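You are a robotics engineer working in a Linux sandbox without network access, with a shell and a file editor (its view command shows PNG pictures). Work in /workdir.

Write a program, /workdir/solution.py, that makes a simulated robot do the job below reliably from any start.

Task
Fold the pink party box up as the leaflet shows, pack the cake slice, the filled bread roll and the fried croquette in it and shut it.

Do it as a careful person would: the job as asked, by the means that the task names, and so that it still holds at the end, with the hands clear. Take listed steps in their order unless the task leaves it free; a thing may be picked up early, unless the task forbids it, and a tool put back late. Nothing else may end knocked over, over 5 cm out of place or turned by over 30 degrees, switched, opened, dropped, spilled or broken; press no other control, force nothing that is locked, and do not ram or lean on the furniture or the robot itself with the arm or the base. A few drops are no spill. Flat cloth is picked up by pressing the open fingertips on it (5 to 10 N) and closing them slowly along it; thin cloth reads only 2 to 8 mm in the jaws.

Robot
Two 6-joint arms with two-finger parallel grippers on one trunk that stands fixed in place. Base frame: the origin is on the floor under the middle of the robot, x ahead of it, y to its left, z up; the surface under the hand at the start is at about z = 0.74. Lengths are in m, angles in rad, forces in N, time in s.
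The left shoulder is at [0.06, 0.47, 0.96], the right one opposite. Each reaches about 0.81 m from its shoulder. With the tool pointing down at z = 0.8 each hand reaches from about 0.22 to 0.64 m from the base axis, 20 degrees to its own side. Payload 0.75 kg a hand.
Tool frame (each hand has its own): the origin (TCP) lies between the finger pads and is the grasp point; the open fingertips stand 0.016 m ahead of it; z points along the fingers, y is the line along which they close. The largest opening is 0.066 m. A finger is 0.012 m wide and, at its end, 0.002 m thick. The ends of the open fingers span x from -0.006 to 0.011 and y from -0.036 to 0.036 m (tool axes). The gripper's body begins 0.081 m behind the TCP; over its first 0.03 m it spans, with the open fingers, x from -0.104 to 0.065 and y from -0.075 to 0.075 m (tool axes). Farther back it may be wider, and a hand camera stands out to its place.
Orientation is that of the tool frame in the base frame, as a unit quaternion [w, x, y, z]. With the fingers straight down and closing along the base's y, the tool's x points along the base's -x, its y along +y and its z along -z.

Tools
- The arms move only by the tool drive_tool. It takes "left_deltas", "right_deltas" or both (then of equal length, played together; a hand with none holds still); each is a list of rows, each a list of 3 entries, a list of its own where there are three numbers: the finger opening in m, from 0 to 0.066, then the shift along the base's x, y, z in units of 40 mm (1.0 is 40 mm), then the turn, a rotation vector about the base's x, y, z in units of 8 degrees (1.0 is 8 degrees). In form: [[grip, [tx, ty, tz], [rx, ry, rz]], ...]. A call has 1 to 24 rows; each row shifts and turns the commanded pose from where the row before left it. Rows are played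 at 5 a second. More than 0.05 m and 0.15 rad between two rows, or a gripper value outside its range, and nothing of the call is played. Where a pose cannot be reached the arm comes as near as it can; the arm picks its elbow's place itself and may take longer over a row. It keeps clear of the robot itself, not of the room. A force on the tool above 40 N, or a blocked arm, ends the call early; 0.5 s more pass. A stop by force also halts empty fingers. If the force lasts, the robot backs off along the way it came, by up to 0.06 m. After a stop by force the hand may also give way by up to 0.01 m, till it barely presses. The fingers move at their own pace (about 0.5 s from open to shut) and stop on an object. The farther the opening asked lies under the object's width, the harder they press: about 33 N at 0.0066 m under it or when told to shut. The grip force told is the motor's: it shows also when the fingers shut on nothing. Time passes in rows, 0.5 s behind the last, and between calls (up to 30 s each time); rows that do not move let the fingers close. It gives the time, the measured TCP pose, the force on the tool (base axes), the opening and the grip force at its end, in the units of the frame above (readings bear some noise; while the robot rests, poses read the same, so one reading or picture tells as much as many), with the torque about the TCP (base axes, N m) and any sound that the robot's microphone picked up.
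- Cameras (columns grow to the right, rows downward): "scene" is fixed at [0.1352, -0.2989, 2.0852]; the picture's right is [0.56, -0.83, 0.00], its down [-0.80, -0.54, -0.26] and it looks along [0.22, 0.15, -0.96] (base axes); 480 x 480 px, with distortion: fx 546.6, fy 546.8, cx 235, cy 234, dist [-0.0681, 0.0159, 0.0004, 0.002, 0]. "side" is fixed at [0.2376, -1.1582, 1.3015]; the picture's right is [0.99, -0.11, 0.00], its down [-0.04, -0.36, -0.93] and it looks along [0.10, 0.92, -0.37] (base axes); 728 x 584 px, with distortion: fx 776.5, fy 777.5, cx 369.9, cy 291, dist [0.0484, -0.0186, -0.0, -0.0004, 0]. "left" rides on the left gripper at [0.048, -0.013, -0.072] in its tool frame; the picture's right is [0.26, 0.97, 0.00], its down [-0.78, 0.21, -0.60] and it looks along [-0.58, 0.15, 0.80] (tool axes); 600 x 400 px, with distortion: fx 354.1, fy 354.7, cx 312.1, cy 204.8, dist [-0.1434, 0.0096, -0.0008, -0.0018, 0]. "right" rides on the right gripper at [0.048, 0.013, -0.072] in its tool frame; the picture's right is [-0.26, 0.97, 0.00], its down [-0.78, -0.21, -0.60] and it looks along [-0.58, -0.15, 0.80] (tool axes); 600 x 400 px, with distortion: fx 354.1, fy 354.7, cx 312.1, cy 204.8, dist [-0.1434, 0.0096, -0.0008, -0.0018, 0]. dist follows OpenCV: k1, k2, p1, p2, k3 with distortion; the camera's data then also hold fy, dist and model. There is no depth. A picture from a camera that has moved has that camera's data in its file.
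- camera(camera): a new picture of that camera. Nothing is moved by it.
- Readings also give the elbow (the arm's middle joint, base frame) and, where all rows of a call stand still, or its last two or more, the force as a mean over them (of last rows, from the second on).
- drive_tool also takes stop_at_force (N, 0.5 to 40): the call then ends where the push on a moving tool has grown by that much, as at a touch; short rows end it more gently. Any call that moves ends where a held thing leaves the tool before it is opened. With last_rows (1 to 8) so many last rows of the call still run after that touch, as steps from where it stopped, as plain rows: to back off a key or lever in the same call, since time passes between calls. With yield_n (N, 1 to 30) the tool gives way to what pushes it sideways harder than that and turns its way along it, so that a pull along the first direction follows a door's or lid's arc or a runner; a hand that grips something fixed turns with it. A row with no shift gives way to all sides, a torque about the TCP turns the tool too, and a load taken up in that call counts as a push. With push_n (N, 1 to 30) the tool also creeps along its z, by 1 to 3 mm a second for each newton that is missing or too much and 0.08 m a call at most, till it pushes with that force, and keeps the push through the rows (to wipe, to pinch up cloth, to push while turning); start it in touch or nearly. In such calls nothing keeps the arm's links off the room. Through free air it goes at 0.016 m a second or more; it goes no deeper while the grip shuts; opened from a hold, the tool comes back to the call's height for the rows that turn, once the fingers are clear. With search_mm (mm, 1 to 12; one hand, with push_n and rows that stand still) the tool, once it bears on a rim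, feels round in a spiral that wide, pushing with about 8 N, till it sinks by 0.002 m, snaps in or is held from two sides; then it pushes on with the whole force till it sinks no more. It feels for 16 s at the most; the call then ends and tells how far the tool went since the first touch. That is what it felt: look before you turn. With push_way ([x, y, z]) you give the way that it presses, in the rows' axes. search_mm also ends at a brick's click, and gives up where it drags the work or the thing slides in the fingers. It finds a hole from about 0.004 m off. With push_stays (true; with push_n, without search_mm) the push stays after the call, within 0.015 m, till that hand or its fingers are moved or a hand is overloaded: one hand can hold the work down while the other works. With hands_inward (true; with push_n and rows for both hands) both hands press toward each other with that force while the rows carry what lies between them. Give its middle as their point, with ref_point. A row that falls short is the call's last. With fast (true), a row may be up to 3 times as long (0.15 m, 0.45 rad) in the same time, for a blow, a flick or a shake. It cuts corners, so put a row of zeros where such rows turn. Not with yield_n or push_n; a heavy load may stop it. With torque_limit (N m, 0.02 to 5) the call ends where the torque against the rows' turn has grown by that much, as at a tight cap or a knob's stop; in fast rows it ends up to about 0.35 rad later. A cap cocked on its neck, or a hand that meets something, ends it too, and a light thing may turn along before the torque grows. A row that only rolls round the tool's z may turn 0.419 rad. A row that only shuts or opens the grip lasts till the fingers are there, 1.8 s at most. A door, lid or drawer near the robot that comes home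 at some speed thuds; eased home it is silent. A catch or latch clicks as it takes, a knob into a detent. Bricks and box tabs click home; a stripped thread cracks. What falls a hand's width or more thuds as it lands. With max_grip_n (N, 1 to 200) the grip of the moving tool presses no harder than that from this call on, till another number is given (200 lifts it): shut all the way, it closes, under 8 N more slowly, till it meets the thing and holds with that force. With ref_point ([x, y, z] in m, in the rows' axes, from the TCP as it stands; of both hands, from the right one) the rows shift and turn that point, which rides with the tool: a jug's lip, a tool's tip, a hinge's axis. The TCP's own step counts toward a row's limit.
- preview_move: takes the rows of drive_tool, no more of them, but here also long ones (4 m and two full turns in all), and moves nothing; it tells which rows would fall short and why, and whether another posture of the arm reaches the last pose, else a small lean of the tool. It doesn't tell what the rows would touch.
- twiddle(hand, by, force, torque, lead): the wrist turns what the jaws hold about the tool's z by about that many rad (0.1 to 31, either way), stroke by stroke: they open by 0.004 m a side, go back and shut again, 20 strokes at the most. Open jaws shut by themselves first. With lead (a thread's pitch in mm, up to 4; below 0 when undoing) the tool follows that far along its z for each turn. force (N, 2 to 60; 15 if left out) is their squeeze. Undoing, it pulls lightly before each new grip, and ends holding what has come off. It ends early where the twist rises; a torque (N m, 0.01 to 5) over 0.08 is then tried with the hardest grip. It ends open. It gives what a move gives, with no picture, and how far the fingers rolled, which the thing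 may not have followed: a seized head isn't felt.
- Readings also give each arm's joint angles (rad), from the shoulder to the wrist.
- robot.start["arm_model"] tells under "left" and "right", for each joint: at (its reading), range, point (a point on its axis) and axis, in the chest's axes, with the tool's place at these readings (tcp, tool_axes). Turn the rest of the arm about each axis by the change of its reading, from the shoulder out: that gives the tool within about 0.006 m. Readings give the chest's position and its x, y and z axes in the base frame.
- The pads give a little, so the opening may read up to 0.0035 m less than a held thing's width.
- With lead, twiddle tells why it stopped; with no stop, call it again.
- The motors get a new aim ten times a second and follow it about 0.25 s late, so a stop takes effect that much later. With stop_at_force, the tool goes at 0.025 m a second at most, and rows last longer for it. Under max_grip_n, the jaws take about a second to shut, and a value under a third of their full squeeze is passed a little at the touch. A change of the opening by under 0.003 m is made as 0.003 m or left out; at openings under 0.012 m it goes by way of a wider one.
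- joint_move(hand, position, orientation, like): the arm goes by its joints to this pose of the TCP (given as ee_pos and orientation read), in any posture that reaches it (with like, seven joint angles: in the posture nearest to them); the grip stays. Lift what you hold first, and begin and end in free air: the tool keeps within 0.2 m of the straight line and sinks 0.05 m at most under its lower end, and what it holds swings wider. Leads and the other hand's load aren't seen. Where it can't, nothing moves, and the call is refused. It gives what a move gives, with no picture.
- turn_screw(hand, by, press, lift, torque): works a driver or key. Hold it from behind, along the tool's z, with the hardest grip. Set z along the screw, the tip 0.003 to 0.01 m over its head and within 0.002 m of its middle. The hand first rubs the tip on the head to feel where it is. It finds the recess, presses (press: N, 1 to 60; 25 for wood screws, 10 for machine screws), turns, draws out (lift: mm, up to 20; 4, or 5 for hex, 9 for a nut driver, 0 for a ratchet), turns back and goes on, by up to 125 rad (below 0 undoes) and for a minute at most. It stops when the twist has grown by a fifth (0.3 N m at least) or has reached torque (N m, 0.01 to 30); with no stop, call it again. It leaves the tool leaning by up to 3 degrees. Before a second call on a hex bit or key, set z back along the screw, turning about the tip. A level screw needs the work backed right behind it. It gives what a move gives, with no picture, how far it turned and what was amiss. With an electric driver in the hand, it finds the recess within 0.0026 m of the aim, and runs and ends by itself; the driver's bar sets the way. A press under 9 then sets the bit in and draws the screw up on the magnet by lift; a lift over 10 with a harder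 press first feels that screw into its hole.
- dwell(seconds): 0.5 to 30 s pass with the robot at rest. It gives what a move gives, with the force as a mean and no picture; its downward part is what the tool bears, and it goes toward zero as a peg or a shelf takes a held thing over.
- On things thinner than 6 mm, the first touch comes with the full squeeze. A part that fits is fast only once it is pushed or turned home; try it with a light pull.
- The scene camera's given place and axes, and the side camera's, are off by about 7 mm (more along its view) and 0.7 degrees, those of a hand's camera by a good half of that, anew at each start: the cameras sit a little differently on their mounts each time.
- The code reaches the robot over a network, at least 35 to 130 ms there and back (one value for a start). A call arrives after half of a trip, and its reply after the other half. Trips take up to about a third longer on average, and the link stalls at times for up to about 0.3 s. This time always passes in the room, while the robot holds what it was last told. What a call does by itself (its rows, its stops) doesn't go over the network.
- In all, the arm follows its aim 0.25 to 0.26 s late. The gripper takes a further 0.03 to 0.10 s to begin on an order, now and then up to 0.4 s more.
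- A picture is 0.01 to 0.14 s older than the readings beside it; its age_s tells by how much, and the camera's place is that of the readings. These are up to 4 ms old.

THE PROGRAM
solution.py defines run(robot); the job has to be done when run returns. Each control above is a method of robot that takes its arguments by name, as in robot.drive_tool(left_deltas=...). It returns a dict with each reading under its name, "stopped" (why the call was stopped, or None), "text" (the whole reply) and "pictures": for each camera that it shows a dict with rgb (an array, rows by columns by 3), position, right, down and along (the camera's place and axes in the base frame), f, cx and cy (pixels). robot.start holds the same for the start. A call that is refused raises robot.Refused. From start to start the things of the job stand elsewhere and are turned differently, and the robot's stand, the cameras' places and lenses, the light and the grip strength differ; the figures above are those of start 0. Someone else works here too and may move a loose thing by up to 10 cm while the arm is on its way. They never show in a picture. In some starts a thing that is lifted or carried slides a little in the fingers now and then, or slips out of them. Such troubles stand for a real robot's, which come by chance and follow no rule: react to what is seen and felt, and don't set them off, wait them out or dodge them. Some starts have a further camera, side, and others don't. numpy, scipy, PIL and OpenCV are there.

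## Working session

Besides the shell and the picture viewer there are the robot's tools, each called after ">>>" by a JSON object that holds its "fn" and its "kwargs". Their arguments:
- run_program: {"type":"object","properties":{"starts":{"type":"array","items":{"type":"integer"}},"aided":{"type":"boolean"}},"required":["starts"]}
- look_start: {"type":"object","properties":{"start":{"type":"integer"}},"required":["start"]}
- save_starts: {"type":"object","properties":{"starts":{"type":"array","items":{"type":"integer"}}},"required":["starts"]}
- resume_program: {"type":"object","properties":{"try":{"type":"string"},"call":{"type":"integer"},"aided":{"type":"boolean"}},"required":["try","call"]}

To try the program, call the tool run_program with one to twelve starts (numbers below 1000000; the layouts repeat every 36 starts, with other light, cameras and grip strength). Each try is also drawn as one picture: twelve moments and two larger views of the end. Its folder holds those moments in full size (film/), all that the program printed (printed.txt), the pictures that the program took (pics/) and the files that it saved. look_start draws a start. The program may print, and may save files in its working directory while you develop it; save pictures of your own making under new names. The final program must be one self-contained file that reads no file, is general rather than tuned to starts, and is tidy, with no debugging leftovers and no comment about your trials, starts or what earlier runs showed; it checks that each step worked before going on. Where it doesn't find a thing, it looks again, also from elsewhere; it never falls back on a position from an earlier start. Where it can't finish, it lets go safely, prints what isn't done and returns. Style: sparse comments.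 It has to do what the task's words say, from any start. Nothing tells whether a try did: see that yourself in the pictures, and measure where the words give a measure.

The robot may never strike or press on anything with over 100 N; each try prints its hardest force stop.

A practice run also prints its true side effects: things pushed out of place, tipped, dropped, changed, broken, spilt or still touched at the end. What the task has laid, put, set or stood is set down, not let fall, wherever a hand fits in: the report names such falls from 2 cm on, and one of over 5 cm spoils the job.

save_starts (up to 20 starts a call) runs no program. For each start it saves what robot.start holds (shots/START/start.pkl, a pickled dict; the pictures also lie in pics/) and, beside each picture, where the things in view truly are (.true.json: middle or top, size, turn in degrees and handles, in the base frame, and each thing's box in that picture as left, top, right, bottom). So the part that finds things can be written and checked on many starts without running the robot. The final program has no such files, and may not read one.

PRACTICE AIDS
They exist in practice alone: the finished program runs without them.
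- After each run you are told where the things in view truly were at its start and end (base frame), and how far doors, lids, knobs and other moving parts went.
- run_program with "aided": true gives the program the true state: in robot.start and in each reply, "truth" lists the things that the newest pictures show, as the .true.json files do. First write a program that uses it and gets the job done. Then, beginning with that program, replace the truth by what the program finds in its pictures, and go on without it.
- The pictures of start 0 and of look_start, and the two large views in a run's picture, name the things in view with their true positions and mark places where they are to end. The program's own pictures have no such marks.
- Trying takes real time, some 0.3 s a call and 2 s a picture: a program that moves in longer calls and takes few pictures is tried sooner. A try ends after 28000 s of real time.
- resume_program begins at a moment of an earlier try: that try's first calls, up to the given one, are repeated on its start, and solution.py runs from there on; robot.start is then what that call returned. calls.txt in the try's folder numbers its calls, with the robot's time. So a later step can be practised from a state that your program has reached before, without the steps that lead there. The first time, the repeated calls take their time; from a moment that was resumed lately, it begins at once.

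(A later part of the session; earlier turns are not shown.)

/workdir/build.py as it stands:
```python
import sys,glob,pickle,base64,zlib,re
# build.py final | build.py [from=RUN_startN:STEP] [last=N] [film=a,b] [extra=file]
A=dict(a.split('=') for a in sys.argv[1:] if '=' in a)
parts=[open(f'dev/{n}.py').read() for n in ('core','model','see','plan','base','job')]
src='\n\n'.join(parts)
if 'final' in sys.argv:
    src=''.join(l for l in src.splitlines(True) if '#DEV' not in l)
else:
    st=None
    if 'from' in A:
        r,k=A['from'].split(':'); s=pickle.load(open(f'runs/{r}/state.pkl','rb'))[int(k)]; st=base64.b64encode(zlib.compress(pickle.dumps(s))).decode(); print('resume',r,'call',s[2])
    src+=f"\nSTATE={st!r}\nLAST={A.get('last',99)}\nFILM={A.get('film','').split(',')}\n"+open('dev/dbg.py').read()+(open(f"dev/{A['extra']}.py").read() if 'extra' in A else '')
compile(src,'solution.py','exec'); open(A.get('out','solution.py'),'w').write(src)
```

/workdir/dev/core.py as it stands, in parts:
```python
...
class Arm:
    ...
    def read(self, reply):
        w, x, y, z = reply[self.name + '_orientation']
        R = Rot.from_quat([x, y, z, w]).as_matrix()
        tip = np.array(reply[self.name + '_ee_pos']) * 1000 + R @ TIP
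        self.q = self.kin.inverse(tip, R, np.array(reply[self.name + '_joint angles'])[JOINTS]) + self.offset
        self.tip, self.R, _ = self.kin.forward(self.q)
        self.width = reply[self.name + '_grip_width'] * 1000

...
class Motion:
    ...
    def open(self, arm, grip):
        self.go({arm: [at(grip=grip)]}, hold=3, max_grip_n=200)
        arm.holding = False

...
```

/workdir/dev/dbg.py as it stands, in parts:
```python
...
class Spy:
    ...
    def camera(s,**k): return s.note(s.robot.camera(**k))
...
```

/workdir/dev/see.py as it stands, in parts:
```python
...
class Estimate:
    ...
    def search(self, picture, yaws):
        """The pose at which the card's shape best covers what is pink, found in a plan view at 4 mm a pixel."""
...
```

View /workdir/runs/081_start105/film.png

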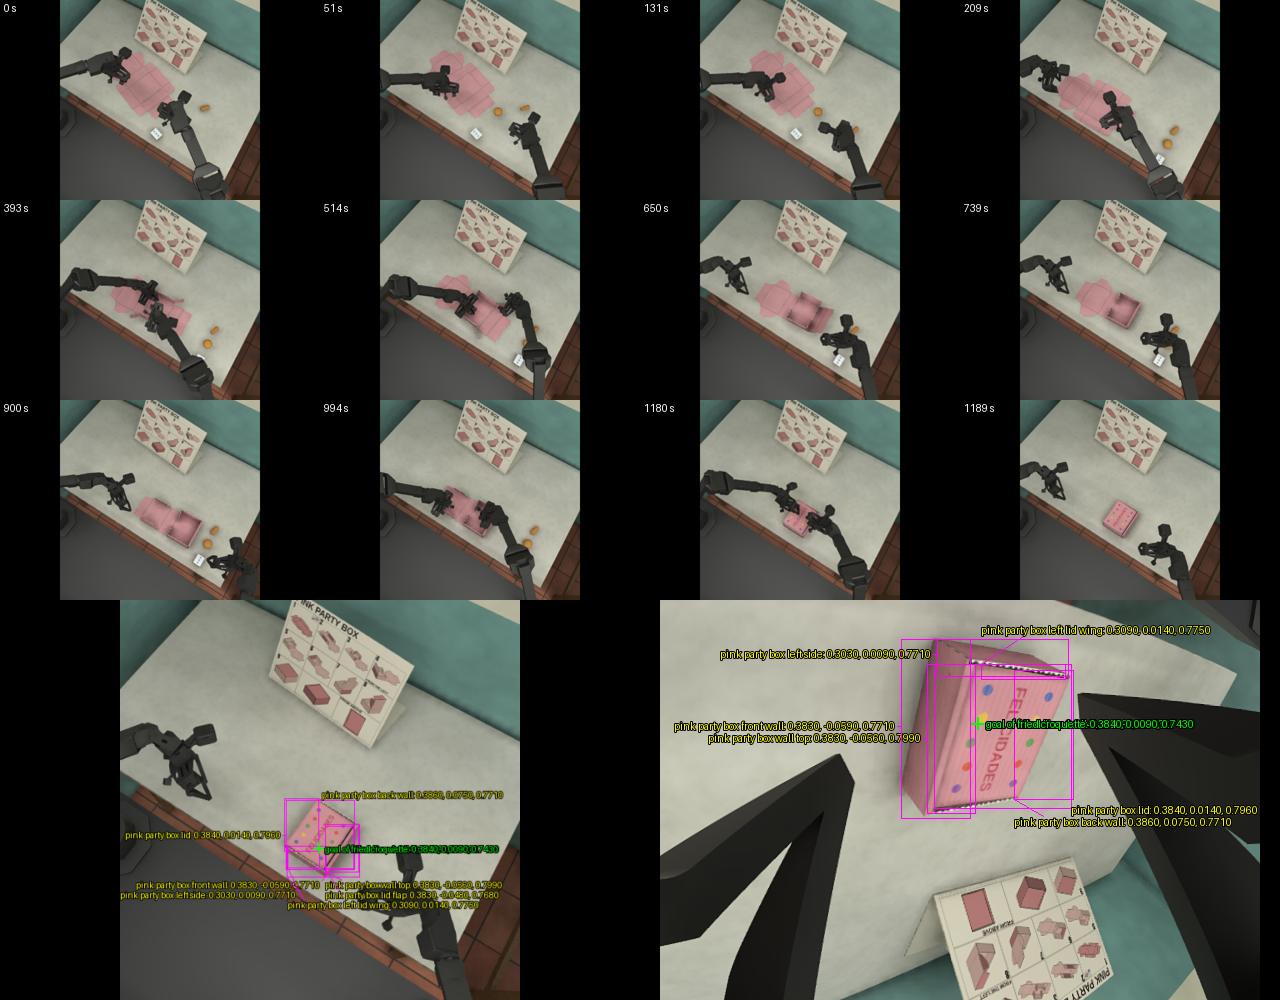

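View /workdir/runs/081_start109/film.png

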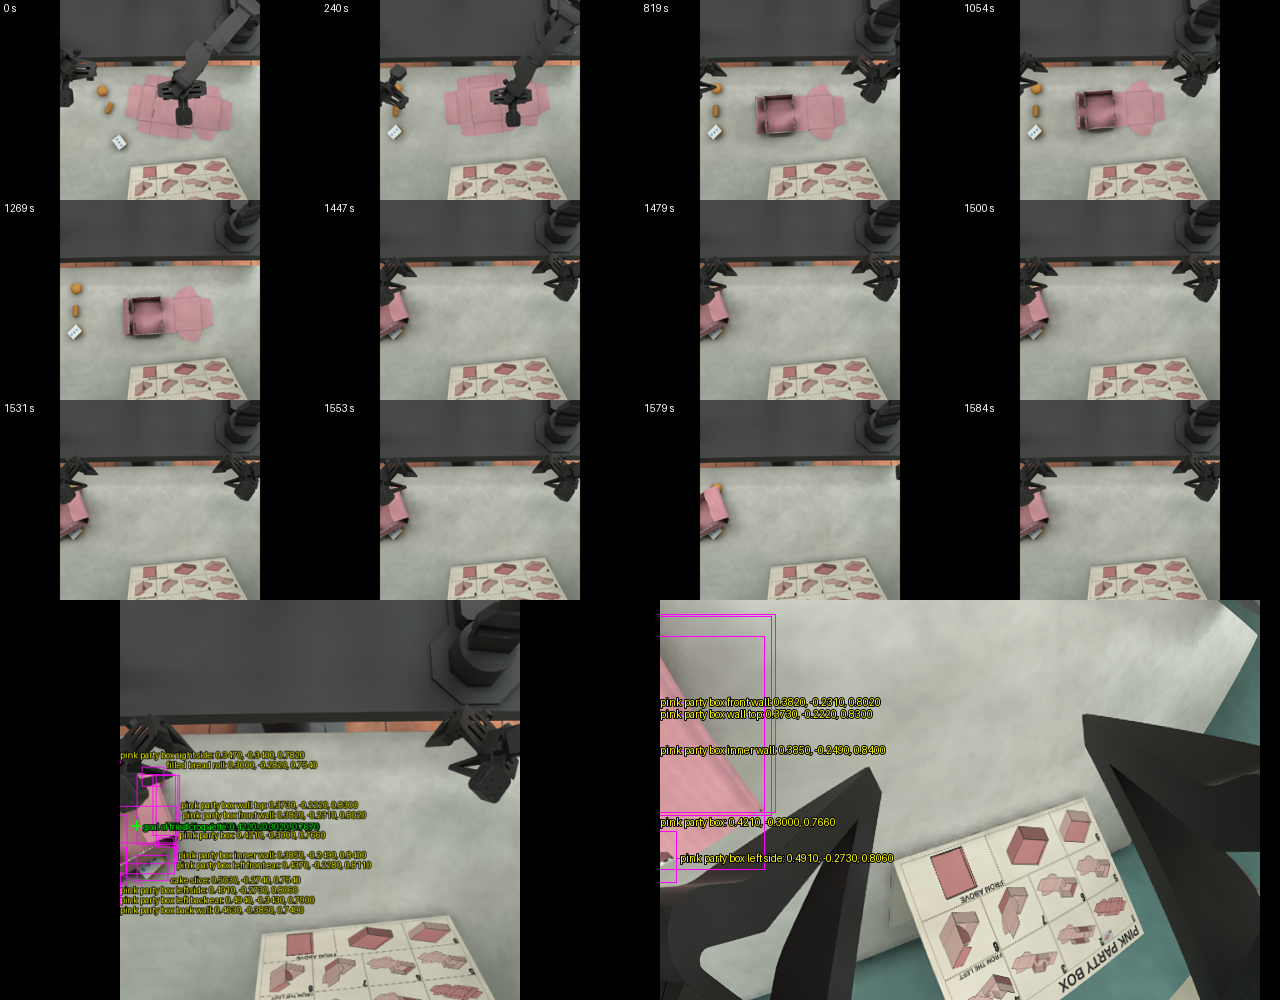

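```bash
cd /workdir; ls runs/081_start105 runs/081_start105/pics | tail -45 | tr '\n' ' '; tail -5 runs/081_start105/calls.txt | cut -c1-200; cat mont.py
```

```text
490_right.png 492_right.json 492_right.png 496_left.json 496_left.png 501_right.json 501_right.png 504_right.json 504_right.png 507_right.json 507_right.png 511_left.json 511_left.png 516_right.json 516_right.png 518_right.json 518_right.png 520_right.json 520_right.png 523_scene.json 523_scene.png 524_left.json 524_left.png 525_right.json 525_right.png 527_scene.json 527_scene.png 529_right.json 529_right.png 531_right.json 531_right.png 535_left.json 535_left.png 540_right.json 540_right.png 542_right.json 542_right.png 546_right.json 546_right.png 561_scene.json 561_scene.png 562_left.json 562_left.png 563_right.json 563_right.png 518 1183.3 s drive_tool
519 1188.7 s drive_tool
520 1188.9 s camera
521 1189.0 s camera
522 1189.2 s camera
import sys,glob,cv2,numpy as np,os
# usage: mont.py run cols scale name[:x0,y0,x1,y1] ...
run=sorted(glob.glob('runs/*'))[-1] if sys.argv[1]=='last' else (glob.glob(f'runs/{sys.argv[1]}_*') or glob.glob(f'runs/{sys.argv[1]}'))[0]
if os.path.exists("v/a.png"): os.remove("v/a.png")
cols=int(sys.argv[2]); W=int(sys.argv[3]); ims=[]
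for a in sys.argv[4:]:
    n,_,c=a.partition(':')
    for f in sorted(glob.glob(f'{run}/pics/{n}.png') or glob.glob(f'{run}/{n}.png')):
        im=cv2.imread(f)
        if c: x0,y0,x1,y1=map(int,c.split(',')); im=im[y0:y1,x0:x1]
        im=cv2.resize(im,(W,int(W*im.shape[0]/im.shape[1])),interpolation=cv2.INTER_CUBIC if W>im.shape[1] else cv2.INTER_AREA)
        cv2.putText(im,os.path.basename(f)[:-4],(4,16),0,0.55,(0,255,255),2); ims.append(im)
rows=[]
for i in range(0,len(ims),cols):
    r=ims[i:i+cols]; H=max(x.shape[0] for x in r)
    r=[np.pad(x,((0,H-x.shape[0]),(0,0),(0,0))) for x in r]+[np.zeros((H,W,3),np.uint8)]*(cols-len(r))
    rows.append(np.hstack(r))
cv2.imwrite('v/a.png',np.vstack(rows))
```

```bash
cd /workdir && python3 mont.py 081_start105 3 420 516_right 520_right 525_right 531_right 540_right 542_right && python3 build.py last=10
```

```text
(no output)
```

View /workdir/v/a.png

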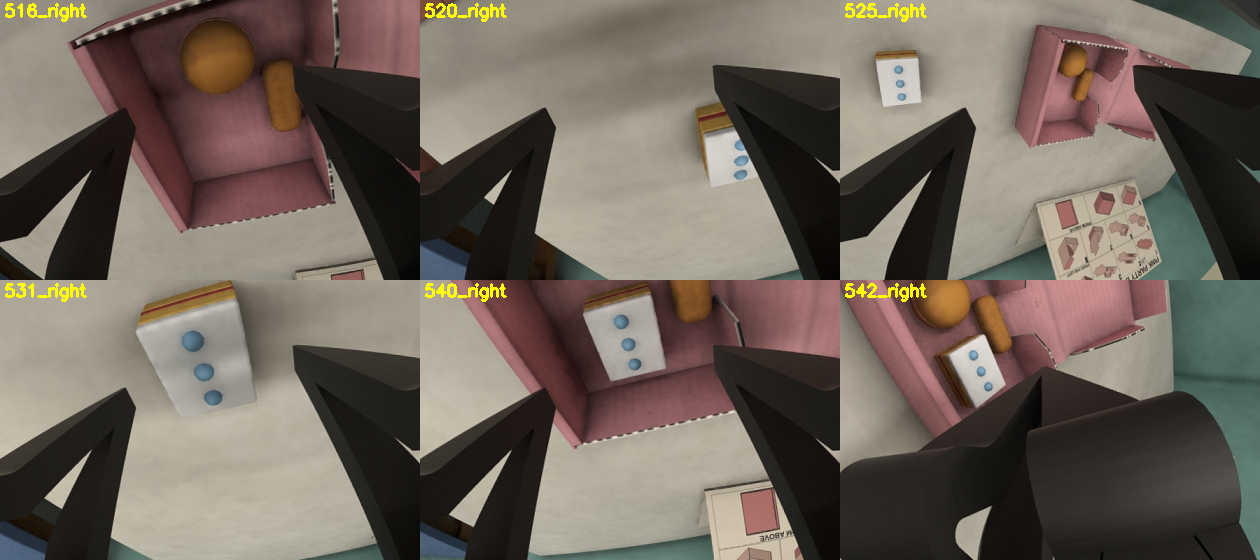

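>>> {"fn": "run_program", "kwargs": {"starts": [109], "aided": true}}

```text
start 109: the program ran to its end; ended at 1123 s after 564 calls; force stops 0; side effects: none; picture: runs/082_start109/film.png
truly, at the start (base frame, m): pink party box middle [0.387, 0.149, 0.741], turned -9.0 degrees; cake slice middle [0.549, -0.069, 0.754], turned -142.0 degrees; pink party box inside top [0.387, 0.151, 0.743], turned -9.0 degrees; filled bread roll middle [0.313, -0.157, 0.754], turned 87.0 degrees; fried croquette middle [0.393, -0.122, 0.75], turned -25.0 degrees; pink party box back wall middle [0.403, 0.244, 0.741], turned to -0.0 degrees (shut 90.0, open 0.0); pink party box left side middle [0.278, 0.167, 0.741], turned to -0.0 degrees (shut 90.0, open 0.0); pink party box left back ear middle [0.293, 0.259, 0.741], turned to 0.0 degrees (shut 90.0, open 0.0); pink party box right side middle [0.496, 0.131, 0.741], turned to -0.0 degrees (shut 90.0, open 0.0); pink party box front wall middle [0.371, 0.055, 0.741], turned to -0.0 degrees (shut 90.0, open 0.0); pink party box right back ear middle [0.511, 0.222, 0.741], turned to 0.0 degrees (shut 90.0, open 0.0); pink party box lid middle [0.418, 0.333, 0.741], turned to -0.0 degrees (shut 90.0, open 0.0); pink party box left front ear middle [0.263, 0.076, 0.741], turned to -0.0 degrees (shut 90.0, open 0.0); pink party box wall top middle [0.366, 0.023, 0.741], turned to -0.0 degrees (shut 90.0, open 0.0); pink party box left lid wing middle [0.321, 0.352, 0.741], turned to 0.0 degrees (shut 90.0, open 0.0); pink party box right front ear middle [0.481, 0.04, 0.741], turned to -0.0 degrees (shut 90.0, open 0.0)
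truly, at the end (base frame, m): pink party box middle [0.407, -0.28, 0.77], turned -143.0 degrees; cake slice middle [0.503, -0.277, 0.754], turned 135.0 degrees; pink party box inside top [0.408, -0.282, 0.771], turned -143.0 degrees; filled bread roll middle [0.263, -0.282, 0.754], turned 86.0 degrees; fried croquette middle [0.381, -0.282, 0.75], turned 1.0 degrees; pink party box wall top middle [0.341, -0.212, 0.83], turned to 55.9 degrees (shut 90.0, open 0.0); pink party box inner wall middle [0.357, -0.237, 0.837], turned to 56.3 degrees (shut 90.0, open 0.0); pink party box left front ear middle [0.406, -0.206, 0.816], turned to 87.8 degrees (shut 90.0, open 0.0); pink party box front wall middle [0.353, -0.22, 0.803], turned to 51.5 degrees (shut 90.0, open 0.0); pink party box right front ear middle [0.324, -0.268, 0.796], turned to 87.7 degrees (shut 90.0, open 0.0); pink party box left side middle [0.468, -0.239, 0.814], turned to 90.5 degrees (shut 90.0, open 0.0); pink party box right side middle [0.341, -0.335, 0.782], turned to 90.4 degrees (shut 90.0, open 0.0); pink party box left back ear middle [0.483, -0.303, 0.8], turned to 95.2 degrees (shut 90.0, open 0.0); pink party box right back ear middle [0.404, -0.368, 0.779], turned to 86.7 degrees (shut 90.0, open 0.0); pink party box back wall middle [0.466, -0.354, 0.757], turned to -1.5 degrees (shut 90.0, open 0.0); pink party box lid middle [0.523, -0.424, 0.741], turned to -1.6 degrees (shut 90.0, open 0.0)
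truly, parts that move: pink party box back wall turns from 90 (shut) to 0 (open) degrees: -0 at the start, -1.5 to 0.9 on the way, -1.5 at the end; pink party box left side turns from 90 (shut) to 0 (open) degrees: -0 at the start, -0 to 160.6 on the way, 90.5 at the end; pink party box left back ear turns from 90 (shut) to 0 (open) degrees: 0 at the start, -76.7 to 172 on the way, 95.2 at the end; pink party box right side turns from 90 (shut) to 0 (open) degrees: -0 at the start, -0 to 160.9 on the way, 90.4 at the end; pink party box front wall turns from 90 (shut) to 0 (open) degrees: -0 at the start, -0 to 90.6 on the way, 51.5 at the end; pink party box right back ear turns from 90 (shut) to 0 (open) degrees: 0 at the start, -77.7 to 166.9 on the way, 86.7 at the end; pink party box lid turns from 90 (shut) to 0 (open) degrees: -0 at the start, -1.6 to 1.4 on the way, -1.6 at the end; pink party box left front ear turns from 90 (shut) to 0 (open) degrees: -0 at the start, -76.7 to 157.8 on the way, 87.8 at the end
1 trying again: the bread roll is not where it should be
9 trying again: the box is not found
9 trying again: the box is not found
9 trying again: the box is not found
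9 trying again: the box is not found
9 trying again: the box is not found
9 trying again: the box is not found
9 NOT DONE lock the front wall cpu 257
```

```bash
cd /workdir && sed -n '/=== step 8/,$p' runs/082_start109/log.txt | cut -c1-210 | head -150
```

```text
=== step 8 raise the front from call 263 cpu 150
goal [418.  20.   2.] m=6
drag [418.  20.   2.] m=21 l:21(things) c=0 z=[0. 0.] b=[-0.1 -1. ] 0
#265 confirm 53/2 at 427,60,-6 err [-6.   0.4  0. ] |
  #266 approach l:e=[2 2 1] F=[ 1 -2  2] g=47 |
  #267 pinch l:e=[0 1 0] F=[-5  7  1] g=47 |
  #268 shut l:e=[ 1 -2  0] F=[-1  1  4] g=2 | ls=90
  #269 pull l:e=[ 0 -1  1] F=[-5  9  2] g=2 | box=424,19,3
  #270 open l:e=[-1 -2  0] F=[-2  5  1] g=24 | box=425,19,3
  #271 let_go l:e=[ 1  0 -3] F=[ 0  0 -4] g=24 |
#275 inspect 650/2 at 419,20,2 err [-5.6  1.3 -0.5] |
plan [419.  20.   2.] m=8 r:13(j7) c=1 z=[0.2 0.2] b=[-0.9  0.3] 0 l:10(things) c=4 z=[ 0.  -0.6] b=[-0.   0.8] 0
#279 confirm 185/7 at 419,20,2 err [-6.4  0.6 -0.7] |
  #280 approach r:e=[2 2 2] F=[3 1 2] g=66 l:e=[2 0 2] F=[ 1 -1  3] g=48 |
  #281 pinch l:e=[ 0 -1  1] F=[-4  4  2] g=48 |
  #282 shut l:e=[ 2 -2  1] F=[-4  4  2] g=2 | box=426,19,3
#283 confirm 62/0 at 421,19,3 err [-4.9  0.3  0.2] |
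  #284 raise_front r:e=[0 0 0] F=[-6 -3  2] g=66 l:e=[1 0 1] F=[ 6 -6 -5] g=2 | box=425,20,3 t2 z10
  #285 raise_front r:e=[ 2 -2  2] F=[ -5 -10   2] g=66 l:e=[4 1 1] F=[-3  6  3] g=2 | fw=90 wt=14 iw=12 lfe=90 rfe=92 box=428,26,5
  #286 raise_front r:e=[ 1 -2  0] F=[ 5  6 -1] g=66 | fw=44 wt=1 iw=1 lfe=88 rfe=88 box=427,23,4
  #287 open l:e=[3 0 1] F=[-2  4  3] g=24 |
  #288 let_go l:e=[3 0 2] F=[ 5 -4 -4] g=24 |
#293 inspect 622/0 583/18 524/90 539/91 at 422,24,4 err [-5.5  1.1  0. ] fw~42(44) wt~3(1) iw~3(1) |
  leaves ls=90(90) rs=76(77)
=== step 9 lock the front wall from call 293 cpu 184
square [422.  24.   4.] m=18 l:18(things) c=2 z=[ 0.  -0.4] b=[ 0.1 -0.9] 0
#295 confirm 42/1 at 421,24,4 err [-5.6  0.6 -0.2] |
  #296 approach l:e=[0 0 4] F=[ 2 -1  2] g=48 |
  #297 pinch l:e=[1 0 1] F=[2 0 3] g=48 |
  #298 shut l:e=[-2  0 -4] F=[-1  1  2] g=2 | rs=89 box=425,22,4
  #299 open l:e=[-2  0 -4] F=[ 3 -2  1] g=24 |
  #300 let_go l:e=[ 0  2 -2] F=[ 9 -8 -2] g=24 |
#304 inspect 625/5 at 419,23,4 err [-5.8  1.4  0.1] |
plan [419.  23.   4.] m=8 r:21(things) c=2 z=[0.3 0. ] b=[-0.9 -0.1] 0 l:8(things) c=4 z=[ 0.  -0.6] b=[ 0.1 -0.8] 0
#308 confirm 81/4 at 420,23,4 err [-4.8  1.1  0. ] |
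  #309 approach r:e=[1 0 1] F=[2 0 2] g=66 l:e=[-1  0  0] F=[0 0 2] g=48 |
  #310 pinch l:e=[ 1 -2  2] F=[2 0 3] g=48 |
  #311 shut l:e=[ 0 -2  0] F=[2 0 4] g=2 | box=425,21,4
#312 confirm 44/3 at 420,22,5 err [-5.4  1.3  0.6] |
  #313 roll_front r:e=[11 13 39] F=[ 0  2 21] g=18 | fw=90 wt=88 iw=7 lfe=94 rfe=94 box=434,30,4
  #314 roll_front r:e=[10 17 47] F=[-6 -3 26] g=32 | wt=78 lfe=90 rfe=90
  #315 shut r:e=[16 10 45] F=[-6 -7 24] g=5 | wt=88 iw=2 lfe=93 rfe=92 box=438,35,4
  #316 roll_front r:e=[16 10 44] F=[-12 -17  30] g=5 | wt=94
  #317 roll_front r:e=[17 11 45] F=[ -4 -10  25] g=5 | iw=4
  #318 open r:e=[ 7 11 16] F=[2 2 7] g=30 | wt=98 iw=48 box=433,27,5
  #319 roll_front r:e=[0 6 7] F=[4 9 0] g=31 | iw=52 box=428,21,5
  #320 roll_front r:e=[0 6 7] F=[ 4  8 -2] g=31 | lfe=91 box=427,21,5
  #321 shut r:e=[1 2 6] F=[3 6 0] g=21 | wt=96 iw=65 rfe=90 box=429,23,5
  #322 roll_front r:e=[2 2 7] F=[ -6 -10   7] g=21 | box=429,22,5
  #323 roll_front r:e=[2 2 7] F=[ -7 -11   6] g=23 | wt=90 iw=71 box=429,23,5
  #324 open r:e=[1 3 6] F=[-4 -3  3] g=29 | wt=93 iw=63 box=428,21,5
  #325 roll_front r:e=[0 4 4] F=[ 5  9 -4] g=29 | iw=61 box=427,21,5
  #326 roll_front r:e=[-1  5  6] F=[3 9 0] g=33 | iw=57 box=426,20,5
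  #327 shut r:e=[1 1 4] F=[5 7 0] g=21 | iw=68 box=427,21,5
  #328 roll_front r:e=[2 1 6] F=[ -8 -10   6] g=21 | box=428,22,5
  #329 roll_front r:e=[3 2 6] F=[ -7 -11   5] g=22 | wt=88 iw=74 box=429,22,5
  #330 open r:e=[2 3 5] F=[-4 -6  3] g=28 | wt=92 iw=66 box=428,22,5
  #331 roll_front r:e=[1 4 5] F=[ 5 10 -4] g=32 | iw=61 box=427,21,5
  #332 roll_front r:e=[1 5 5] F=[ 5  8 -2] g=32 | fw=88 wt=90 box=427,20,5
  #333 shut r:e=[2 2 4] F=[3 5 1] g=20 | iw=72 box=428,22,5
  #334 roll_front r:e=[3 1 6] F=[ -7 -10   5] g=20 | box=429,22,5
  #335 roll_front r:e=[4 2 6] F=[ -6 -11   4] g=22 | wt=86 iw=78
  #336 open r:e=[3 4 6] F=[-4 -7  3] g=30 | iw=70 box=428,21,5
  #337 roll_front r:e=[1 4 3] F=[ 5  9 -3] g=30 | wt=88 iw=67 box=427,21,5
  #338 roll_front r:e=[1 4 6] F=[ 5  6 -3] g=31 | wt=86
  #339 shut r:e=[2 2 5] F=[1 4 0] g=20 | wt=88 iw=76 box=428,23,5
  #340 roll_front r:e=[3 1 6] F=[ -8 -12   6] g=19 | box=429,22,5
  #341 roll_front r:e=[3 2 6] F=[ -8 -10   5] g=20 | wt=83 iw=82
  #342 open r:e=[3 4 6] F=[-2 -2  3] g=29 | wt=85 iw=72 box=428,22,5
  #343 roll_front r:e=[0 3 4] F=[ 6 10 -4] g=32 | iw=68 box=427,20,5
  #344 roll_front r:e=[0 4 4] F=[ 4  8 -4] g=32 |
  #345 shut r:e=[1 1 3] F=[ 2  4 -1] g=19 | iw=81 box=428,22,5
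  #346 roll_front r:e=[2 0 5] F=[ -7 -11   4] g=19 | wt=83 iw=83 box=429,22,5
  #347 roll_front r:e=[3 1 5] F=[ -8 -10   4] g=20 | wt=79 iw=87
  #348 open r:e=[2 3 4] F=[-6 -8  2] g=30 | wt=82 iw=76 box=428,21,5
  #349 roll_front r:e=[1 4 3] F=[ 5  9 -4] g=30 | iw=72 box=427,20,5
  #350 roll_front r:e=[1 4 4] F=[ 5  8 -3] g=33 | iw=70
  #351 shut r:e=[2 1 3] F=[2 5 1] g=18 | iw=86 box=429,23,5
  #352 roll_front r:e=[3 1 4] F=[ -7 -11   6] g=17 | wt=77 iw=91
  #353 roll_front r:e=[3 1 5] F=[ -7 -12   7] g=17 | wt=75 iw=95 box=430,23,5
  #354 open r:e=[2 3 4] F=[-4 -6  3] g=30 | wt=77 iw=82 box=428,22,5
  #355 roll_front r:e=[1 4 2] F=[ 5 10 -4] g=30 | iw=79 box=428,21,5
  #356 roll_front r:e=[0 4 3] F=[ 5  8 -3] g=33 | iw=76
  #357 shut r:e=[1 1 2] F=[2 3 1] g=17 | iw=91 box=429,23,5
  #358 roll_front r:e=[2 0 3] F=[ -7 -11   4] g=15 | wt=72 iw=99
  #359 roll_front r:e=[ 3 -1  4] F=[ -8 -14   5] g=15 | wt=70 iw=103 box=430,23,5
  #360 open r:e=[1 4 4] F=[-5 -7  3] g=30 | wt=73 iw=86 box=428,22,5
  #361 roll_front r:e=[1 3 3] F=[ 6  9 -4] g=30 | iw=82 box=427,21,5
  #362 open l:e=[ 0 -1 -1] F=[0 0 1] g=24 | box=429,18,5
  #363 let_go l:e=[-1 -2  1] F=[ 9 -7 -3] g=24 r:e=[ 4 -2  2] F=[ 5  8 -4] g=30 | iw=79 rbe=91 box=413,9,3 t11 z53
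#368 inspect 0/802 0/794 0/776 0/759 at 420,22,5 err [ 12.6 302.3 147.6] fw~42(52) wt~2(56) iw~3(56) | fw=52 wt=56 iw=56 lfe=88 rbe=87 box=407,-280,-143 t13 z29
#372 inspect 0/806 0/801 0/781 0/752 at 420,22,5 err [ 12.6 302.3 147.6] fw~42(52) wt~2(56) iw~3(56) |
#378 inspect 0/808 0/803 0/778 0/758 at 420,22,5 err [ 12.6 302.3 147.6] fw~42(52) wt~2(56) iw~3(56) |
#384 inspect 0/809 0/809 0/784 0/761 at 420,22,5 err [ 12.6 302.3 147.6] fw~42(52) wt~2(56) iw~3(56) |
trying again: the box is not found
#388 inspect 0/804 0/794 0/781 0/765 at 420,22,5 err [ 12.6 302.3 147.6] fw~42(52) wt~2(56) iw~3(56) |
#392 inspect 0/807 0/799 0/775 0/755 at 420,22,5 err [ 12.6 302.3 147.6] fw~42(52) wt~2(56) iw~3(56) |
#398 inspect 0/805 0/803 0/778 0/755 at 420,22,5 err [ 12.6 302.3 147.6] fw~42(52) wt~2(56) iw~3(56) |
#404 inspect 0/808 0/805 0/778 0/759 at 420,22,5 err [ 12.6 302.3 147.6] fw~42(52) wt~2(56) iw~3(56) |
trying again: the box is not found
#408 inspect 0/812 0/804 0/779 0/755 at 420,22,5 err [ 12.6 302.3 147.6] fw~42(52) wt~2(56) iw~3(56) |
#412 inspect 0/808 0/802 0/779 0/750 at 420,22,5 err [ 12.6 302.3 147.6] fw~42(52) wt~2(56) iw~3(56) |
#418 inspect 0/805 0/800 0/776 0/761 at 420,22,5 err [ 12.6 302.3 147.6] fw~42(52) wt~2(56) iw~3(56) |
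#424 inspect 0/808 0/803 0/779 0/758 at 420,22,5 err [ 12.6 302.3 147.6] fw~42(52) wt~2(56) iw~3(56) |
trying again: the box is not found
#428 inspect 0/809 0/802 0/781 0/752 at 420,22,5 err [ 12.6 302.3 147.6] fw~42(52) wt~2(56) iw~3(56) |
#432 inspect 0/807 0/800 0/777 0/751 at 420,22,5 err [ 12.6 302.3 147.6] fw~42(52) wt~2(56) iw~3(56) |
#438 inspect 0/812 0/802 0/782 0/765 at 420,22,5 err [ 12.6 302.3 147.6] fw~42(52) wt~2(56) iw~3(56) |
#444 inspect 0/808 0/804 0/780 0/762 at 420,22,5 err [ 12.6 302.3 147.6] fw~42(52) wt~2(56) iw~3(56) |
trying again: the box is not found
#448 inspect 0/805 0/804 0/777 0/759 at 420,22,5 err [ 12.6 302.3 147.6] fw~42(52) wt~2(56) iw~3(56) |
#452 inspect 0/805 0/806 0/776 0/755 at 420,22,5 err [ 12.6 302.3 147.6] fw~42(52) wt~2(56) iw~3(56) |
#458 inspect 0/812 0/807 0/783 0/765 at 420,22,5 err [ 12.6 302.3 147.6] fw~42(52) wt~2(56) iw~3(56) |
#464 inspect 0/808 0/803 0/780 0/753 at 420,22,5 err [ 12.6 302.3 147.6] fw~42(52) wt~2(56) iw~3(56) |
trying again: the box is not found
#468 inspect 0/809 0/806 0/779 0/755 at 420,22,5 err [ 12.6 302.3 147.6] fw~42(52) wt~2(56) iw~3(56) |
#472 inspect 0/805 0/800 0/778 0/759 at 420,22,5 err [ 12.6 302.3 147.6] fw~42(52) wt~2(56) iw~3(56) |
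#478 inspect 0/813 0/809 0/780 0/756 at 420,22,5 err [ 12.6 302.3 147.6] fw~42(52) wt~2(56) iw~3(56) |
#484 inspect 0/806 0/794 0/778 0/757 at 420,22,5 err [ 12.6 302.3 147.6] fw~42(52) wt~2(56) iw~3(56) |
trying again: the box is not found
#488 inspect 0/812 0/805 0/778 0/754 at 420,22,5 err [ 12.6 302.3 147.6] fw~42(52) wt~2(56) iw~3(56) |
#492 inspect 0/811 0/804 0/781 0/758 at 420,22,5 err [ 12.6 302.3 147.6] fw~42(52) wt~2(56) iw~3(56) |
#498 inspect 0/814 0/806 0/784 0/765 at 420,22,5 err [ 12.6 302.3 147.6] fw~42(52) wt~2(56) iw~3(56) |
#504 inspect 0/809 0/803 0/778 0/757 at 420,22,5 err [ 12.6 302.3 147.6] fw~42(52) wt~2(56) iw~3(56) |
trying again: the box is not found
#508 inspect 0/807 0/802 0/776 0/754 at 420,22,5 err [ 12.6 302.3 147.6] fw~42(52) wt~2(56) iw~3(56) |
#512 inspect 0/807 0/803 0/776 0/755 at 420,22,5 err [ 12.6 302.3 147.6] fw~42(52) wt~2(56) iw~3(56) |
#518 inspect 0/811 0/802 0/782 0/757 at 420,22,5 err [ 12.6 302.3 147.6] fw~42(52) wt~2(56) iw~3(56) |
#524 inspect 0/804 0/798 0/775 0/756 at 420,22,5 err [ 12.6 302.3 147.6] fw~42(52) wt~2(56) iw~3(56) |
trying again: the box is not found
#528 inspect 0/809 0/804 0/781 0/757 at 420,22,5 err [ 12.6 302.3 147.6] fw~42(52) wt~2(56) iw~3(56) |
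#532 inspect 0/808 0/799 0/779 0/758 at 420,22,5 err [ 12.6 302.3 147.6] fw~42(52) wt~2(56) iw~3(56) |
#538 inspect 0/812 0/804 0/780 0/756 at 420,22,5 err [ 12.6 302.3 147.6] fw~42(52) wt~2(56) iw~3(56) |
#544 inspect 0/803 0/797 0/777 0/759 at 420,22,5 err [ 12.6 302.3 147.6] fw~42(52) wt~2(56) iw~3(56) |
trying again: the box is not found
#548 inspect 0/808 0/796 0/779 0/758 at 420,22,5 err [ 12.6 302.3 147.6] fw~42(52) wt~2(56) iw~3(56) |
#552 inspect 0/812 0/804 0/780 0/760 at 420,22,5 err [ 12.6 302.3 147.6] fw~42(52) wt~2(56) iw~3(56) |
#558 inspect 0/809 0/801 0/778 0/761 at 420,22,5 err [ 12.6 302.3 147.6] fw~42(52) wt~2(56) iw~3(56) |
#564 inspect 0/808 0/803 0/781 0/760 at 420,22,5 err [ 12.6 302.3 147.6] fw~42(52) wt~2(56) iw~3(56) |
trying again: the box is not found
NOT DONE lock the front wall
```

```bash
cd /workdir && for r in runs/080_* runs/077_* runs/075_*; do python3 - $r <<'EOF'
import sys,re
t=open(sys.argv[1]+'/log.txt').read()
m=re.search(r'=== step 9.*?(?==== step 10|$)',t,re.S)
if m:
    L=m.group(0).split('\n')
    plan=[l for l in L if l.startswith('plan')][-1]
    i=[k for k,l in enumerate(L) if 'roll_front' in l][0]
    print(sys.argv[1][5:],re.sub(r'\s+',' ',plan[5:]).replace('(things)',''),'|',re.sub(r'.*roll_front','',L[i]).split('lfe')[0],'| g',[re.search(r'g=(\d+)',l).group(1) for l in L[i:] if ' shut ' in l])
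EOF
done
```

```text
080_start17 [419. 20. 3.] m=7 r:20 c=2 z=[0.3 0. ] b=[-0.9 -0.1] 0 l:7 c=4 z=[ 0. -0.6] b=[ 0. -0.8] 0 |  r:e=[ 4  6 13] F=[1 4 8] g=18 | fw=90 wt=97 iw=63  | g ['21', '10']
080_start18 [420. 19. 5.] m=7 r:22 c=2 z=[0.3 0. ] b=[-0.9 -0.1] 0 l:7 c=4 z=[ 0. -0.6] b=[ 0.1 -0.8] 0 |  r:e=[ 6  5 16] F=[2 7 8] g=18 | fw=90 wt=97 iw=61  | g ['20', '18', '12']
080_start19 [419. 25. 3.] m=7 r:21 c=2 z=[0.3 0. ] b=[-0.9 -0.1] 0 l:7 c=4 z=[ 0. -0.6] b=[ 0. -0.8] 0 |  r:e=[ 6  4 13] F=[3 7 5] g=19 | fw=90 wt=97 iw=63  | g ['21', '18', '10']
080_start2 [400. 21. 4.] m=7 r:19 c=2 z=[0.3 0. ] b=[-0.9 -0.1] 0 l:7 c=4 z=[ 0. -0.6] b=[ 0. -0.8] 0 |  r:e=[ 7  5 15] F=[2 5 7] g=18 | fw=90 wt=96 iw=63  | g ['20', '11']
080_start22 [422. 23. 2.] m=8 r:20 c=2 z=[0.3 0. ] b=[-0.9 -0. ] 0 l:8 c=4 z=[ 0. -0.6] b=[ 0. -0.8] 0 |  r:e=[ 4  6 15] F=[0 2 8] g=17 | fw=89 wt=97 iw=63  | g ['21', '12']
080_start30 [417. 24. 4.] m=8 r:18 c=2 z=[0.3 0. ] b=[-0.9 -0.1] 0 l:8 c=4 z=[ 0. -0.6] b=[ 0.1 -0.8] 0 |  r:e=[ 7  4 12] F=[4 6 6] g=19 | fw=90 wt=97 iw=63 ls=90  | g ['20', '12']
080_start31 [423. 23. 3.] m=7 r:20 c=2 z=[0.3 0. ] b=[-0.9 -0. ] 0 l:7 c=4 z=[ 0. -0.6] b=[ 0. -0.8] 0 |  r:e=[ 5  5 13] F=[4 7 6] g=19 | fw=90 wt=97 iw=62  | g ['20', '19', '10']
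080_start32 [420. 23. 5.] m=7 r:18 c=2 z=[0.3 0. ] b=[-0.9 -0.1] 0 l:7 c=4 z=[ 0.1 -0.6] b=[ 0.1 -0.8] 0 |  r:e=[ 5  6 15] F=[2 5 5] g=18 | fw=90 wt=97 iw=63  | g ['20', '12']
077_start21 [438. 23. 1.] m=8 r:14 c=2 z=[0.3 0. ] b=[-0.9 -0. ] 0 l:8 c=4 z=[ 0. -0.6] b=[ 0. -0.8] 0 |  r:e=[ 7  5 14] F=[5 8 3] g=18 | fw=90 wt=97 iw=62 rfe=90 box=443,29,1 | g ['20', '21', '17', '10']
077_start23 [424. 23. 4.] m=7 r:10 c=2 z=[0.3 0. ] b=[-0.9 -0.1] 0 l:7 c=4 z=[ 0. -0.6] b=[ 0.1 -0.8] 0 |  r:e=[ 5  6 15] F=[4 8 6] g=18 | fw=90 wt=97 iw=63  | g ['20', '10']
077_start24 [419. 23. 4.] m=8 r:8 c=2 z=[0.3 0. ] b=[-0.9 -0.1] 0 l:8 c=4 z=[ 0. -0.6] b=[ 0.1 -0.8] 0 |  r:e=[ 6  5 15] F=[4 6 6] g=17 | fw=90 wt=97 iw=63  | g ['20', '18', '9']
077_start26 [422. 25. 4.] m=7 r:9 c=2 z=[0.3 0. ] b=[-0.9 -0.1] 0 l:7 c=4 z=[ 0. -0.6] b=[ 0.1 -0.8] 0 |  r:e=[ 5  5 15] F=[2 4 9] g=18 | fw=90 wt=96 iw=63  | g ['20', '10']
077_start28 [416. 23. 3.] m=8 r:9 c=2 z=[0.3 0. ] b=[-0.9 -0. ] 0 l:8 c=4 z=[ 0. -0.6] b=[ 0. -0.8] 0 |  r:e=[ 6  6 15] F=[4 5 7] g=18 | fw=90 wt=97 iw=62  | g ['20', '18']
075_start10 [419. 21. 7.] m=7 r:7 c=2 z=[0.3 0. ] b=[-0.9 -0.1] 0 l:7 c=4 z=[ 0.1 -0.6] b=[ 0.1 -0.8] 0 |  r:e=[ 7  4 13] F=[4 6 6] g=19 | fw=90 wt=97 iw=63  | g ['20', '19', '14']
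075_start11 [396. 21. 5.] m=7 r:9 c=2 z=[0.3 0. ] b=[-0.9 -0.1] 0 l:7 c=4 z=[ 0. -0.6] b=[ 0.1 -0.8] 0 |  r:e=[ 6  4 15] F=[2 4 9] g=18 | fw=90 wt=97 iw=62  | g ['21', '21', '14', '10']
075_start12 [427. 21. 4.] m=8 r:8 c=2 z=[0.3 0. ] b=[-0.9 -0.1] 0 l:8 c=4 z=[ 0. -0.6] b=[ 0.1 -0.8] 0 |  r:e=[ 6  5 15] F=[3 8 6] g=18 | fw=90 wt=97 iw=62  | g ['20', '11']
075_start14 [425. 24. 4.] m=7 r:8 c=2 z=[0.3 0. ] b=[-0.9 -0.1] 0 l:7 c=4 z=[ 0. -0.6] b=[ 0.1 -0.8] 0 |  r:e=[ 5  6 16] F=[2 4 7] g=18 | fw=90 wt=97 iw=63  | g ['20', '19', '12']
075_start15 [430. 25. 4.] m=5 r:5 c=2 z=[0.3 0. ] b=[-0.9 -0.1] 0 l:7 c=4 z=[ 0. -0.6] b=[ 0.1 -0.8] 0 |  r:e=[ 6  5 15] F=[4 5 5] g=18 | fw=89 wt=96 iw=64  | g ['20', '9']
075_start16 [403. 21. 3.] m=8 r:11 c=2 z=[0.3 0. ] b=[-0.9 -0. ] 0 l:8 c=4 z=[ 0. -0.6] b=[ 0. -0.8] 0 |  r:e=[ 6  5 14] F=[2 6 5] g=18 | fw=90 wt=97 iw=63  | g ['20', '16']
075_start8 [430. 24. 4.] m=7 r:7 c=2 z=[0.3 0. ] b=[-0.9 -0.1] 0 l:7 c=4 z=[ 0. -0.6] b=[ 0.1 -0.8] 0 |  r:e=[ 8  6 14] F=[3 6 7] g=18 | fw=90 wt=97 iw=63 rfe=90 box=435,28,4 | g ['20', '19', '10']
075_start9 [415. 23. 2.] m=7 r:7 c=2 z=[0.3 0. ] b=[-0.9 -0. ] 0 l:8 c=4 z=[ 0. -0.6] b=[ 0. -0.8] 0 |  r:e=[ 6  6 16] F=[3 4 7] g=18 | fw=90 wt=97 iw=62  | g ['20', '9']
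```

```bash
cd /workdir && sed -n '/=== step 9/,/=== step 10/p' runs/080_start30/log.txt | cut -c1-170; ls runs/082_start109/pics | grep -c side; ls runs/082_start109/pics | grep png | sed -n '95,125p' | tr '\n' ' '
```

```text
=== step 9 lock the front wall from call 265 cpu 190
square [418.  25.   4.] m=18 l:18(things) c=2 z=[ 0.  -0.4] b=[ 0.1 -0.9] 0
#267 confirm 39/0 at 418,25,4 err [-4.   1.9 -0.5] |
  #268 approach l:e=[3 2 4] F=[1 0 2] g=48 |
  #269 pinch l:e=[1 0 2] F=[0 0 2] g=48 |
  #270 shut l:e=[-1 -1  0] F=[-3  6  5] g=2 | rs=89 box=419,23,4
  #271 open l:e=[-1  0  0] F=[-3  3  0] g=24 | box=420,23,4
  #272 let_go l:e=[ 0 -1 -1] F=[10 -9 -2] g=24 |
#276 inspect 650/4 at 417,24,4 err [-3.4  0.7  0.1] |
plan [417.  24.   4.] m=8 r:18(things) c=2 z=[0.3 0. ] b=[-0.9 -0.1] 0 l:8(things) c=4 z=[ 0.  -0.6] b=[ 0.1 -0.8] 0
#280 confirm 97/0 at 416,23,4 err [-4.   0.5  0.3] |
  #281 approach r:e=[-1  0  0] F=[1 0 3] g=66 l:e=[ 1 -1  2] F=[ 2 -1  3] g=48 |
  #282 pinch l:e=[ 1 -1  2] F=[ 2 -1  2] g=48 |
  #283 shut l:e=[-1 -1  0] F=[-1  1  4] g=2 | box=417,22,4
#284 confirm 19/3 at 413,22,4 err [-3.9  0.3  0.4] |
#285 confirm 185/0 at 414,23,4 err [-3.3  1.2  0.1] |
  #286 roll_front r:e=[ 7  4 12] F=[4 6 6] g=19 | fw=90 wt=97 iw=63 ls=90 lfe=90 rfe=90 box=419,25,3
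  #287 roll_front r:e=[3 5 8] F=[ 5  8 -2] g=32 | iw=54 box=418,23,4
  #288 shut r:e=[3 2 7] F=[1 3 0] g=20 | wt=93 iw=69 box=419,24,4
  #289 roll_front r:e=[4 1 8] F=[ -7 -11   8] g=20 | box=419,23,5
  #290 roll_front r:e=[5 2 7] F=[ -7 -10   6] g=22 | wt=87 iw=76 box=420,23,5
  #291 open r:e=[ 4 -1  7] F=[0 1 0] g=30 | wt=71 iw=88 box=419,22,5
  #292 roll_front r:e=[2 2 2] F=[ 6  9 -4] g=30 | iw=86 box=419,21,5
  #293 roll_front r:e=[1 2 2] F=[ 4  8 -4] g=30 | box=418,21,5
  #294 shut r:e=[ 2 -1  1] F=[2 4 1] g=12 | iw=105 box=420,24,4
  #295 roll_front r:e=[ 3 -2  2] F=[ -6 -11   3] g=8 | wt=78 iw=103 rs=91 box=421,25,4 t1
#296 !! heard: click, click
  #296 roll_front r:e=[ 4 -3  1] F=[ -8 -13   3] g=9 | wt=80 iw=101 box=422,25,4
  #297 open r:e=[ 4 -3  1] F=[0 1 0] g=30 | box=419,22,4
  #298 roll_front r:e=[ 3 -1  0] F=[ 4  8 -4] g=30 |
  #299 roll_front r:e=[3 0 1] F=[-3 -8  1] g=0 |
  #300 roll_front r:e=[-2 -3  0] F=[-3 -6 27] g=0 | wt=90 iw=90
  #301 roll_front r:e=[0 0 0] F=[ 0  0 -3] g=0 |
  #302 open l:e=[-1  0 -2] F=[ 3 -2  0] g=24 |
  #303 let_go l:e=[ 0 -1  0] F=[ 7 -6 -3] g=24 |
#308 inspect 675/3 at 415,23,4 err [-3.5  1.4  0.3] fw~87(90) wt~91(90) iw~90(89) |
=== step 10 fold a wing of the lid from call 308 cpu 193
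2
303_left.png 311_scene.png 312_left.png 313_right.png 316_right.png 317_left.png 321_right.png 329_scene.png 330_left.png 331_right.png 333_left.png 340_scene.png 341_left.png 342_right.png 345_right.png 346_left.png 350_right.png 406_scene.png 407_left.png 408_right.png 410_scene.png 411_left.png 412_right.png 414_scene.png 416_scene.png 417_left.png 418_right.png 420_scene.png 422_scene.png 423_left.png 424_right.png 
```

```bash
cd /workdir && cat > solution.py <<'EOF'
def run(robot):
    for c in ('scene','side','left','right'):
        r=robot.camera(camera=c)
    for t in r['truth']:
        if 'now' in t: print(t['name'][15:],t['now'],t['centre'])
    print({k:v for k,v in robot.start.items() if 'pos' in k or 'orient' in k})
EOF
```

```text
(no output)
```

>>> {"fn": "resume_program", "kwargs": {"try": "082_start109", "call": 313, "aided": true}}

```text
start 109: the program ran to its end; ended at 729 s after 4 calls; force stops 0; side effects: cajita front is still touched; cajita roll is still touched; cajita inner is still touched; cajita right side is still touched; picture: runs/083_start109/film.png
truly, at the start (base frame, m): pink party box middle [0.387, 0.149, 0.741], turned -9.0 degrees; cake slice middle [0.549, -0.069, 0.754], turned -142.0 degrees; pink party box inside top [0.387, 0.151, 0.743], turned -9.0 degrees; filled bread roll middle [0.313, -0.157, 0.754], turned 87.0 degrees; fried croquette middle [0.393, -0.122, 0.75], turned -25.0 degrees; pink party box back wall middle [0.403, 0.244, 0.741], turned to -0.0 degrees (shut 90.0, open 0.0); pink party box left side middle [0.278, 0.167, 0.741], turned to -0.0 degrees (shut 90.0, open 0.0); pink party box left back ear middle [0.293, 0.259, 0.741], turned to 0.0 degrees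 (shut 90.0, open 0.0); pink party box right side middle [0.496, 0.131, 0.741], turned to -0.0 degrees (shut 90.0, open 0.0); pink party box front wall middle [0.371, 0.055, 0.741], turned to -0.0 degrees (shut 90.0, open 0.0); pink party box right back ear middle [0.511, 0.222, 0.741], turned to 0.0 degrees (shut 90.0, open 0.0); pink party box lid middle [0.418, 0.333, 0.741], turned to -0.0 degrees (shut 90.0, open 0.0); pink party box left front ear middle [0.263, 0.076, 0.741], turned to -0.0 degrees (shut 90.0, open 0.0); pink party box wall top middle [0.366, 0.023, 0.741], turned to -0.0 degrees (shut 90.0, open 0.0); pink party box left lid wing middle [0.321, 0.352, 0.741], turned to 0.0 degrees (shut 90.0, open 0.0); pink party box right front ear middle [0.481, 0.04, 0.741], turned to -0.0 degrees (shut 90.0, open 0.0)
truly, at the end (base frame, m): pink party box middle [0.434, 0.03, 0.741], turned 4.0 degrees; cake slice middle [0.503, -0.277, 0.754], turned 135.0 degrees; pink party box inside top [0.434, 0.032, 0.743], turned 4.0 degrees; filled bread roll middle [0.263, -0.282, 0.754], turned 86.0 degrees; fried croquette middle [0.381, -0.282, 0.75], turned 1.0 degrees; pink party box right side middle [0.515, 0.037, 0.771], turned to 90.1 degrees (shut 90.0, open 0.0); pink party box wall top middle [0.439, -0.032, 0.8], turned to 87.7 degrees (shut 90.0, open 0.0); pink party box inner wall middle [0.437, 0.0, 0.797], turned to 7.0 degrees (shut 90.0, open 0.0); pink party box front wall middle [0.439, -0.036, 0.771], turned to 90.5 degrees (shut 90.0, open 0.0); pink party box left front ear middle [0.387, -0.035, 0.771], turned to 93.8 degrees (shut 90.0, open 0.0); pink party box right back ear middle [0.481, 0.096, 0.77], turned to 92.6 degrees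 (shut 90.0, open 0.0); pink party box right front ear middle [0.491, -0.027, 0.77], turned to 93.6 degrees (shut 90.0, open 0.0); pink party box left side middle [0.353, 0.024, 0.771], turned to 90.0 degrees (shut 90.0, open 0.0); pink party box back wall middle [0.427, 0.126, 0.742], turned to 0.0 degrees (shut 90.0, open 0.0); pink party box left back ear middle [0.377, 0.086, 0.771], turned to 95.9 degrees (shut 90.0, open 0.0); pink party box right lid wing middle [0.518, 0.227, 0.742], turned to 0.1 degrees (shut 90.0, open 0.0)
truly, parts that move: pink party box back wall turns from 90 (shut) to 0 (open) degrees: -0 at the start, -0.4 to 0.3 on the way, 0 at the end; pink party box left side turns from 90 (shut) to 0 (open) degrees: -0 at the start, -0 to 160.6 on the way, 90 at the end; pink party box left back ear turns from 90 (shut) to 0 (open) degrees: 0 at the start, -76.7 to 172 on the way, 95.9 at the end; pink party box right side turns from 90 (shut) to 0 (open) degrees: -0 at the start, -0 to 160.9 on the way, 90.1 at the end; pink party box front wall turns from 90 (shut) to 0 (open) degrees: -0 at the start, -0 to 90.5 on the way, 90.5 at the end; pink party box right back ear turns from 90 (shut) to 0 (open) degrees: 0 at the start, -77.7 to 166.9 on the way, 92.6 at the end; pink party box lid turns from 90 (shut) to 0 (open) degrees: -0 at the start, -0 to 0.2 on the way, -0 at the end; pink party box left front ear turns from 90 (shut) to 0 (open) degrees: -0 at the start, -76.7 to 157.8 on the way, 93.8 at the end
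right side 90.1 [0.515, 0.037, 0.771]
wall top 87.7 [0.439, -0.032, 0.8]
inner wall 7.0 [0.437, 0.0, 0.797]
front wall 90.5 [0.439, -0.036, 0.771]
left front ear 93.9 [0.387, -0.035, 0.771]
right back ear 92.6 [0.481, 0.096, 0.77]
right front ear 93.6 [0.491, -0.027, 0.77]
left side 90.0 [0.353, 0.024, 0.771]
back wall 0.0 [0.427, 0.126, 0.742]
left back ear 95.9 [0.377, 0.086, 0.771]
right lid wing 0.1 [0.518, 0.227, 0.742]
{'left_ee_pos': [0.519, 0.045, 0.7925], 'left_orientation': [0.249, 0.638, 0.699, -0.208], 'right_ee_pos': [0.428, -0.0218, 0.8149], 'right_orientation': [-0.035, 0.976, 0.06, 0.204], 'chest position': [-0.0002, -0.0002, 0.9599]}
```

```bash
cd /workdir && ls runs/083_start109/pics | tail -12 | tr '\n' ' '; python3 mont.py 083_start109 2 640 '*[1-9]_left' '*[1-9]_right' '*[1-9]_side:330,180,690,420' '*[1-9]_scene:80,130,380,330'
```

```text
360_scene.json 360_scene.png 361_side.json 361_side.png 362_left.json 362_left.png 363_right.json 363_right.png 
```

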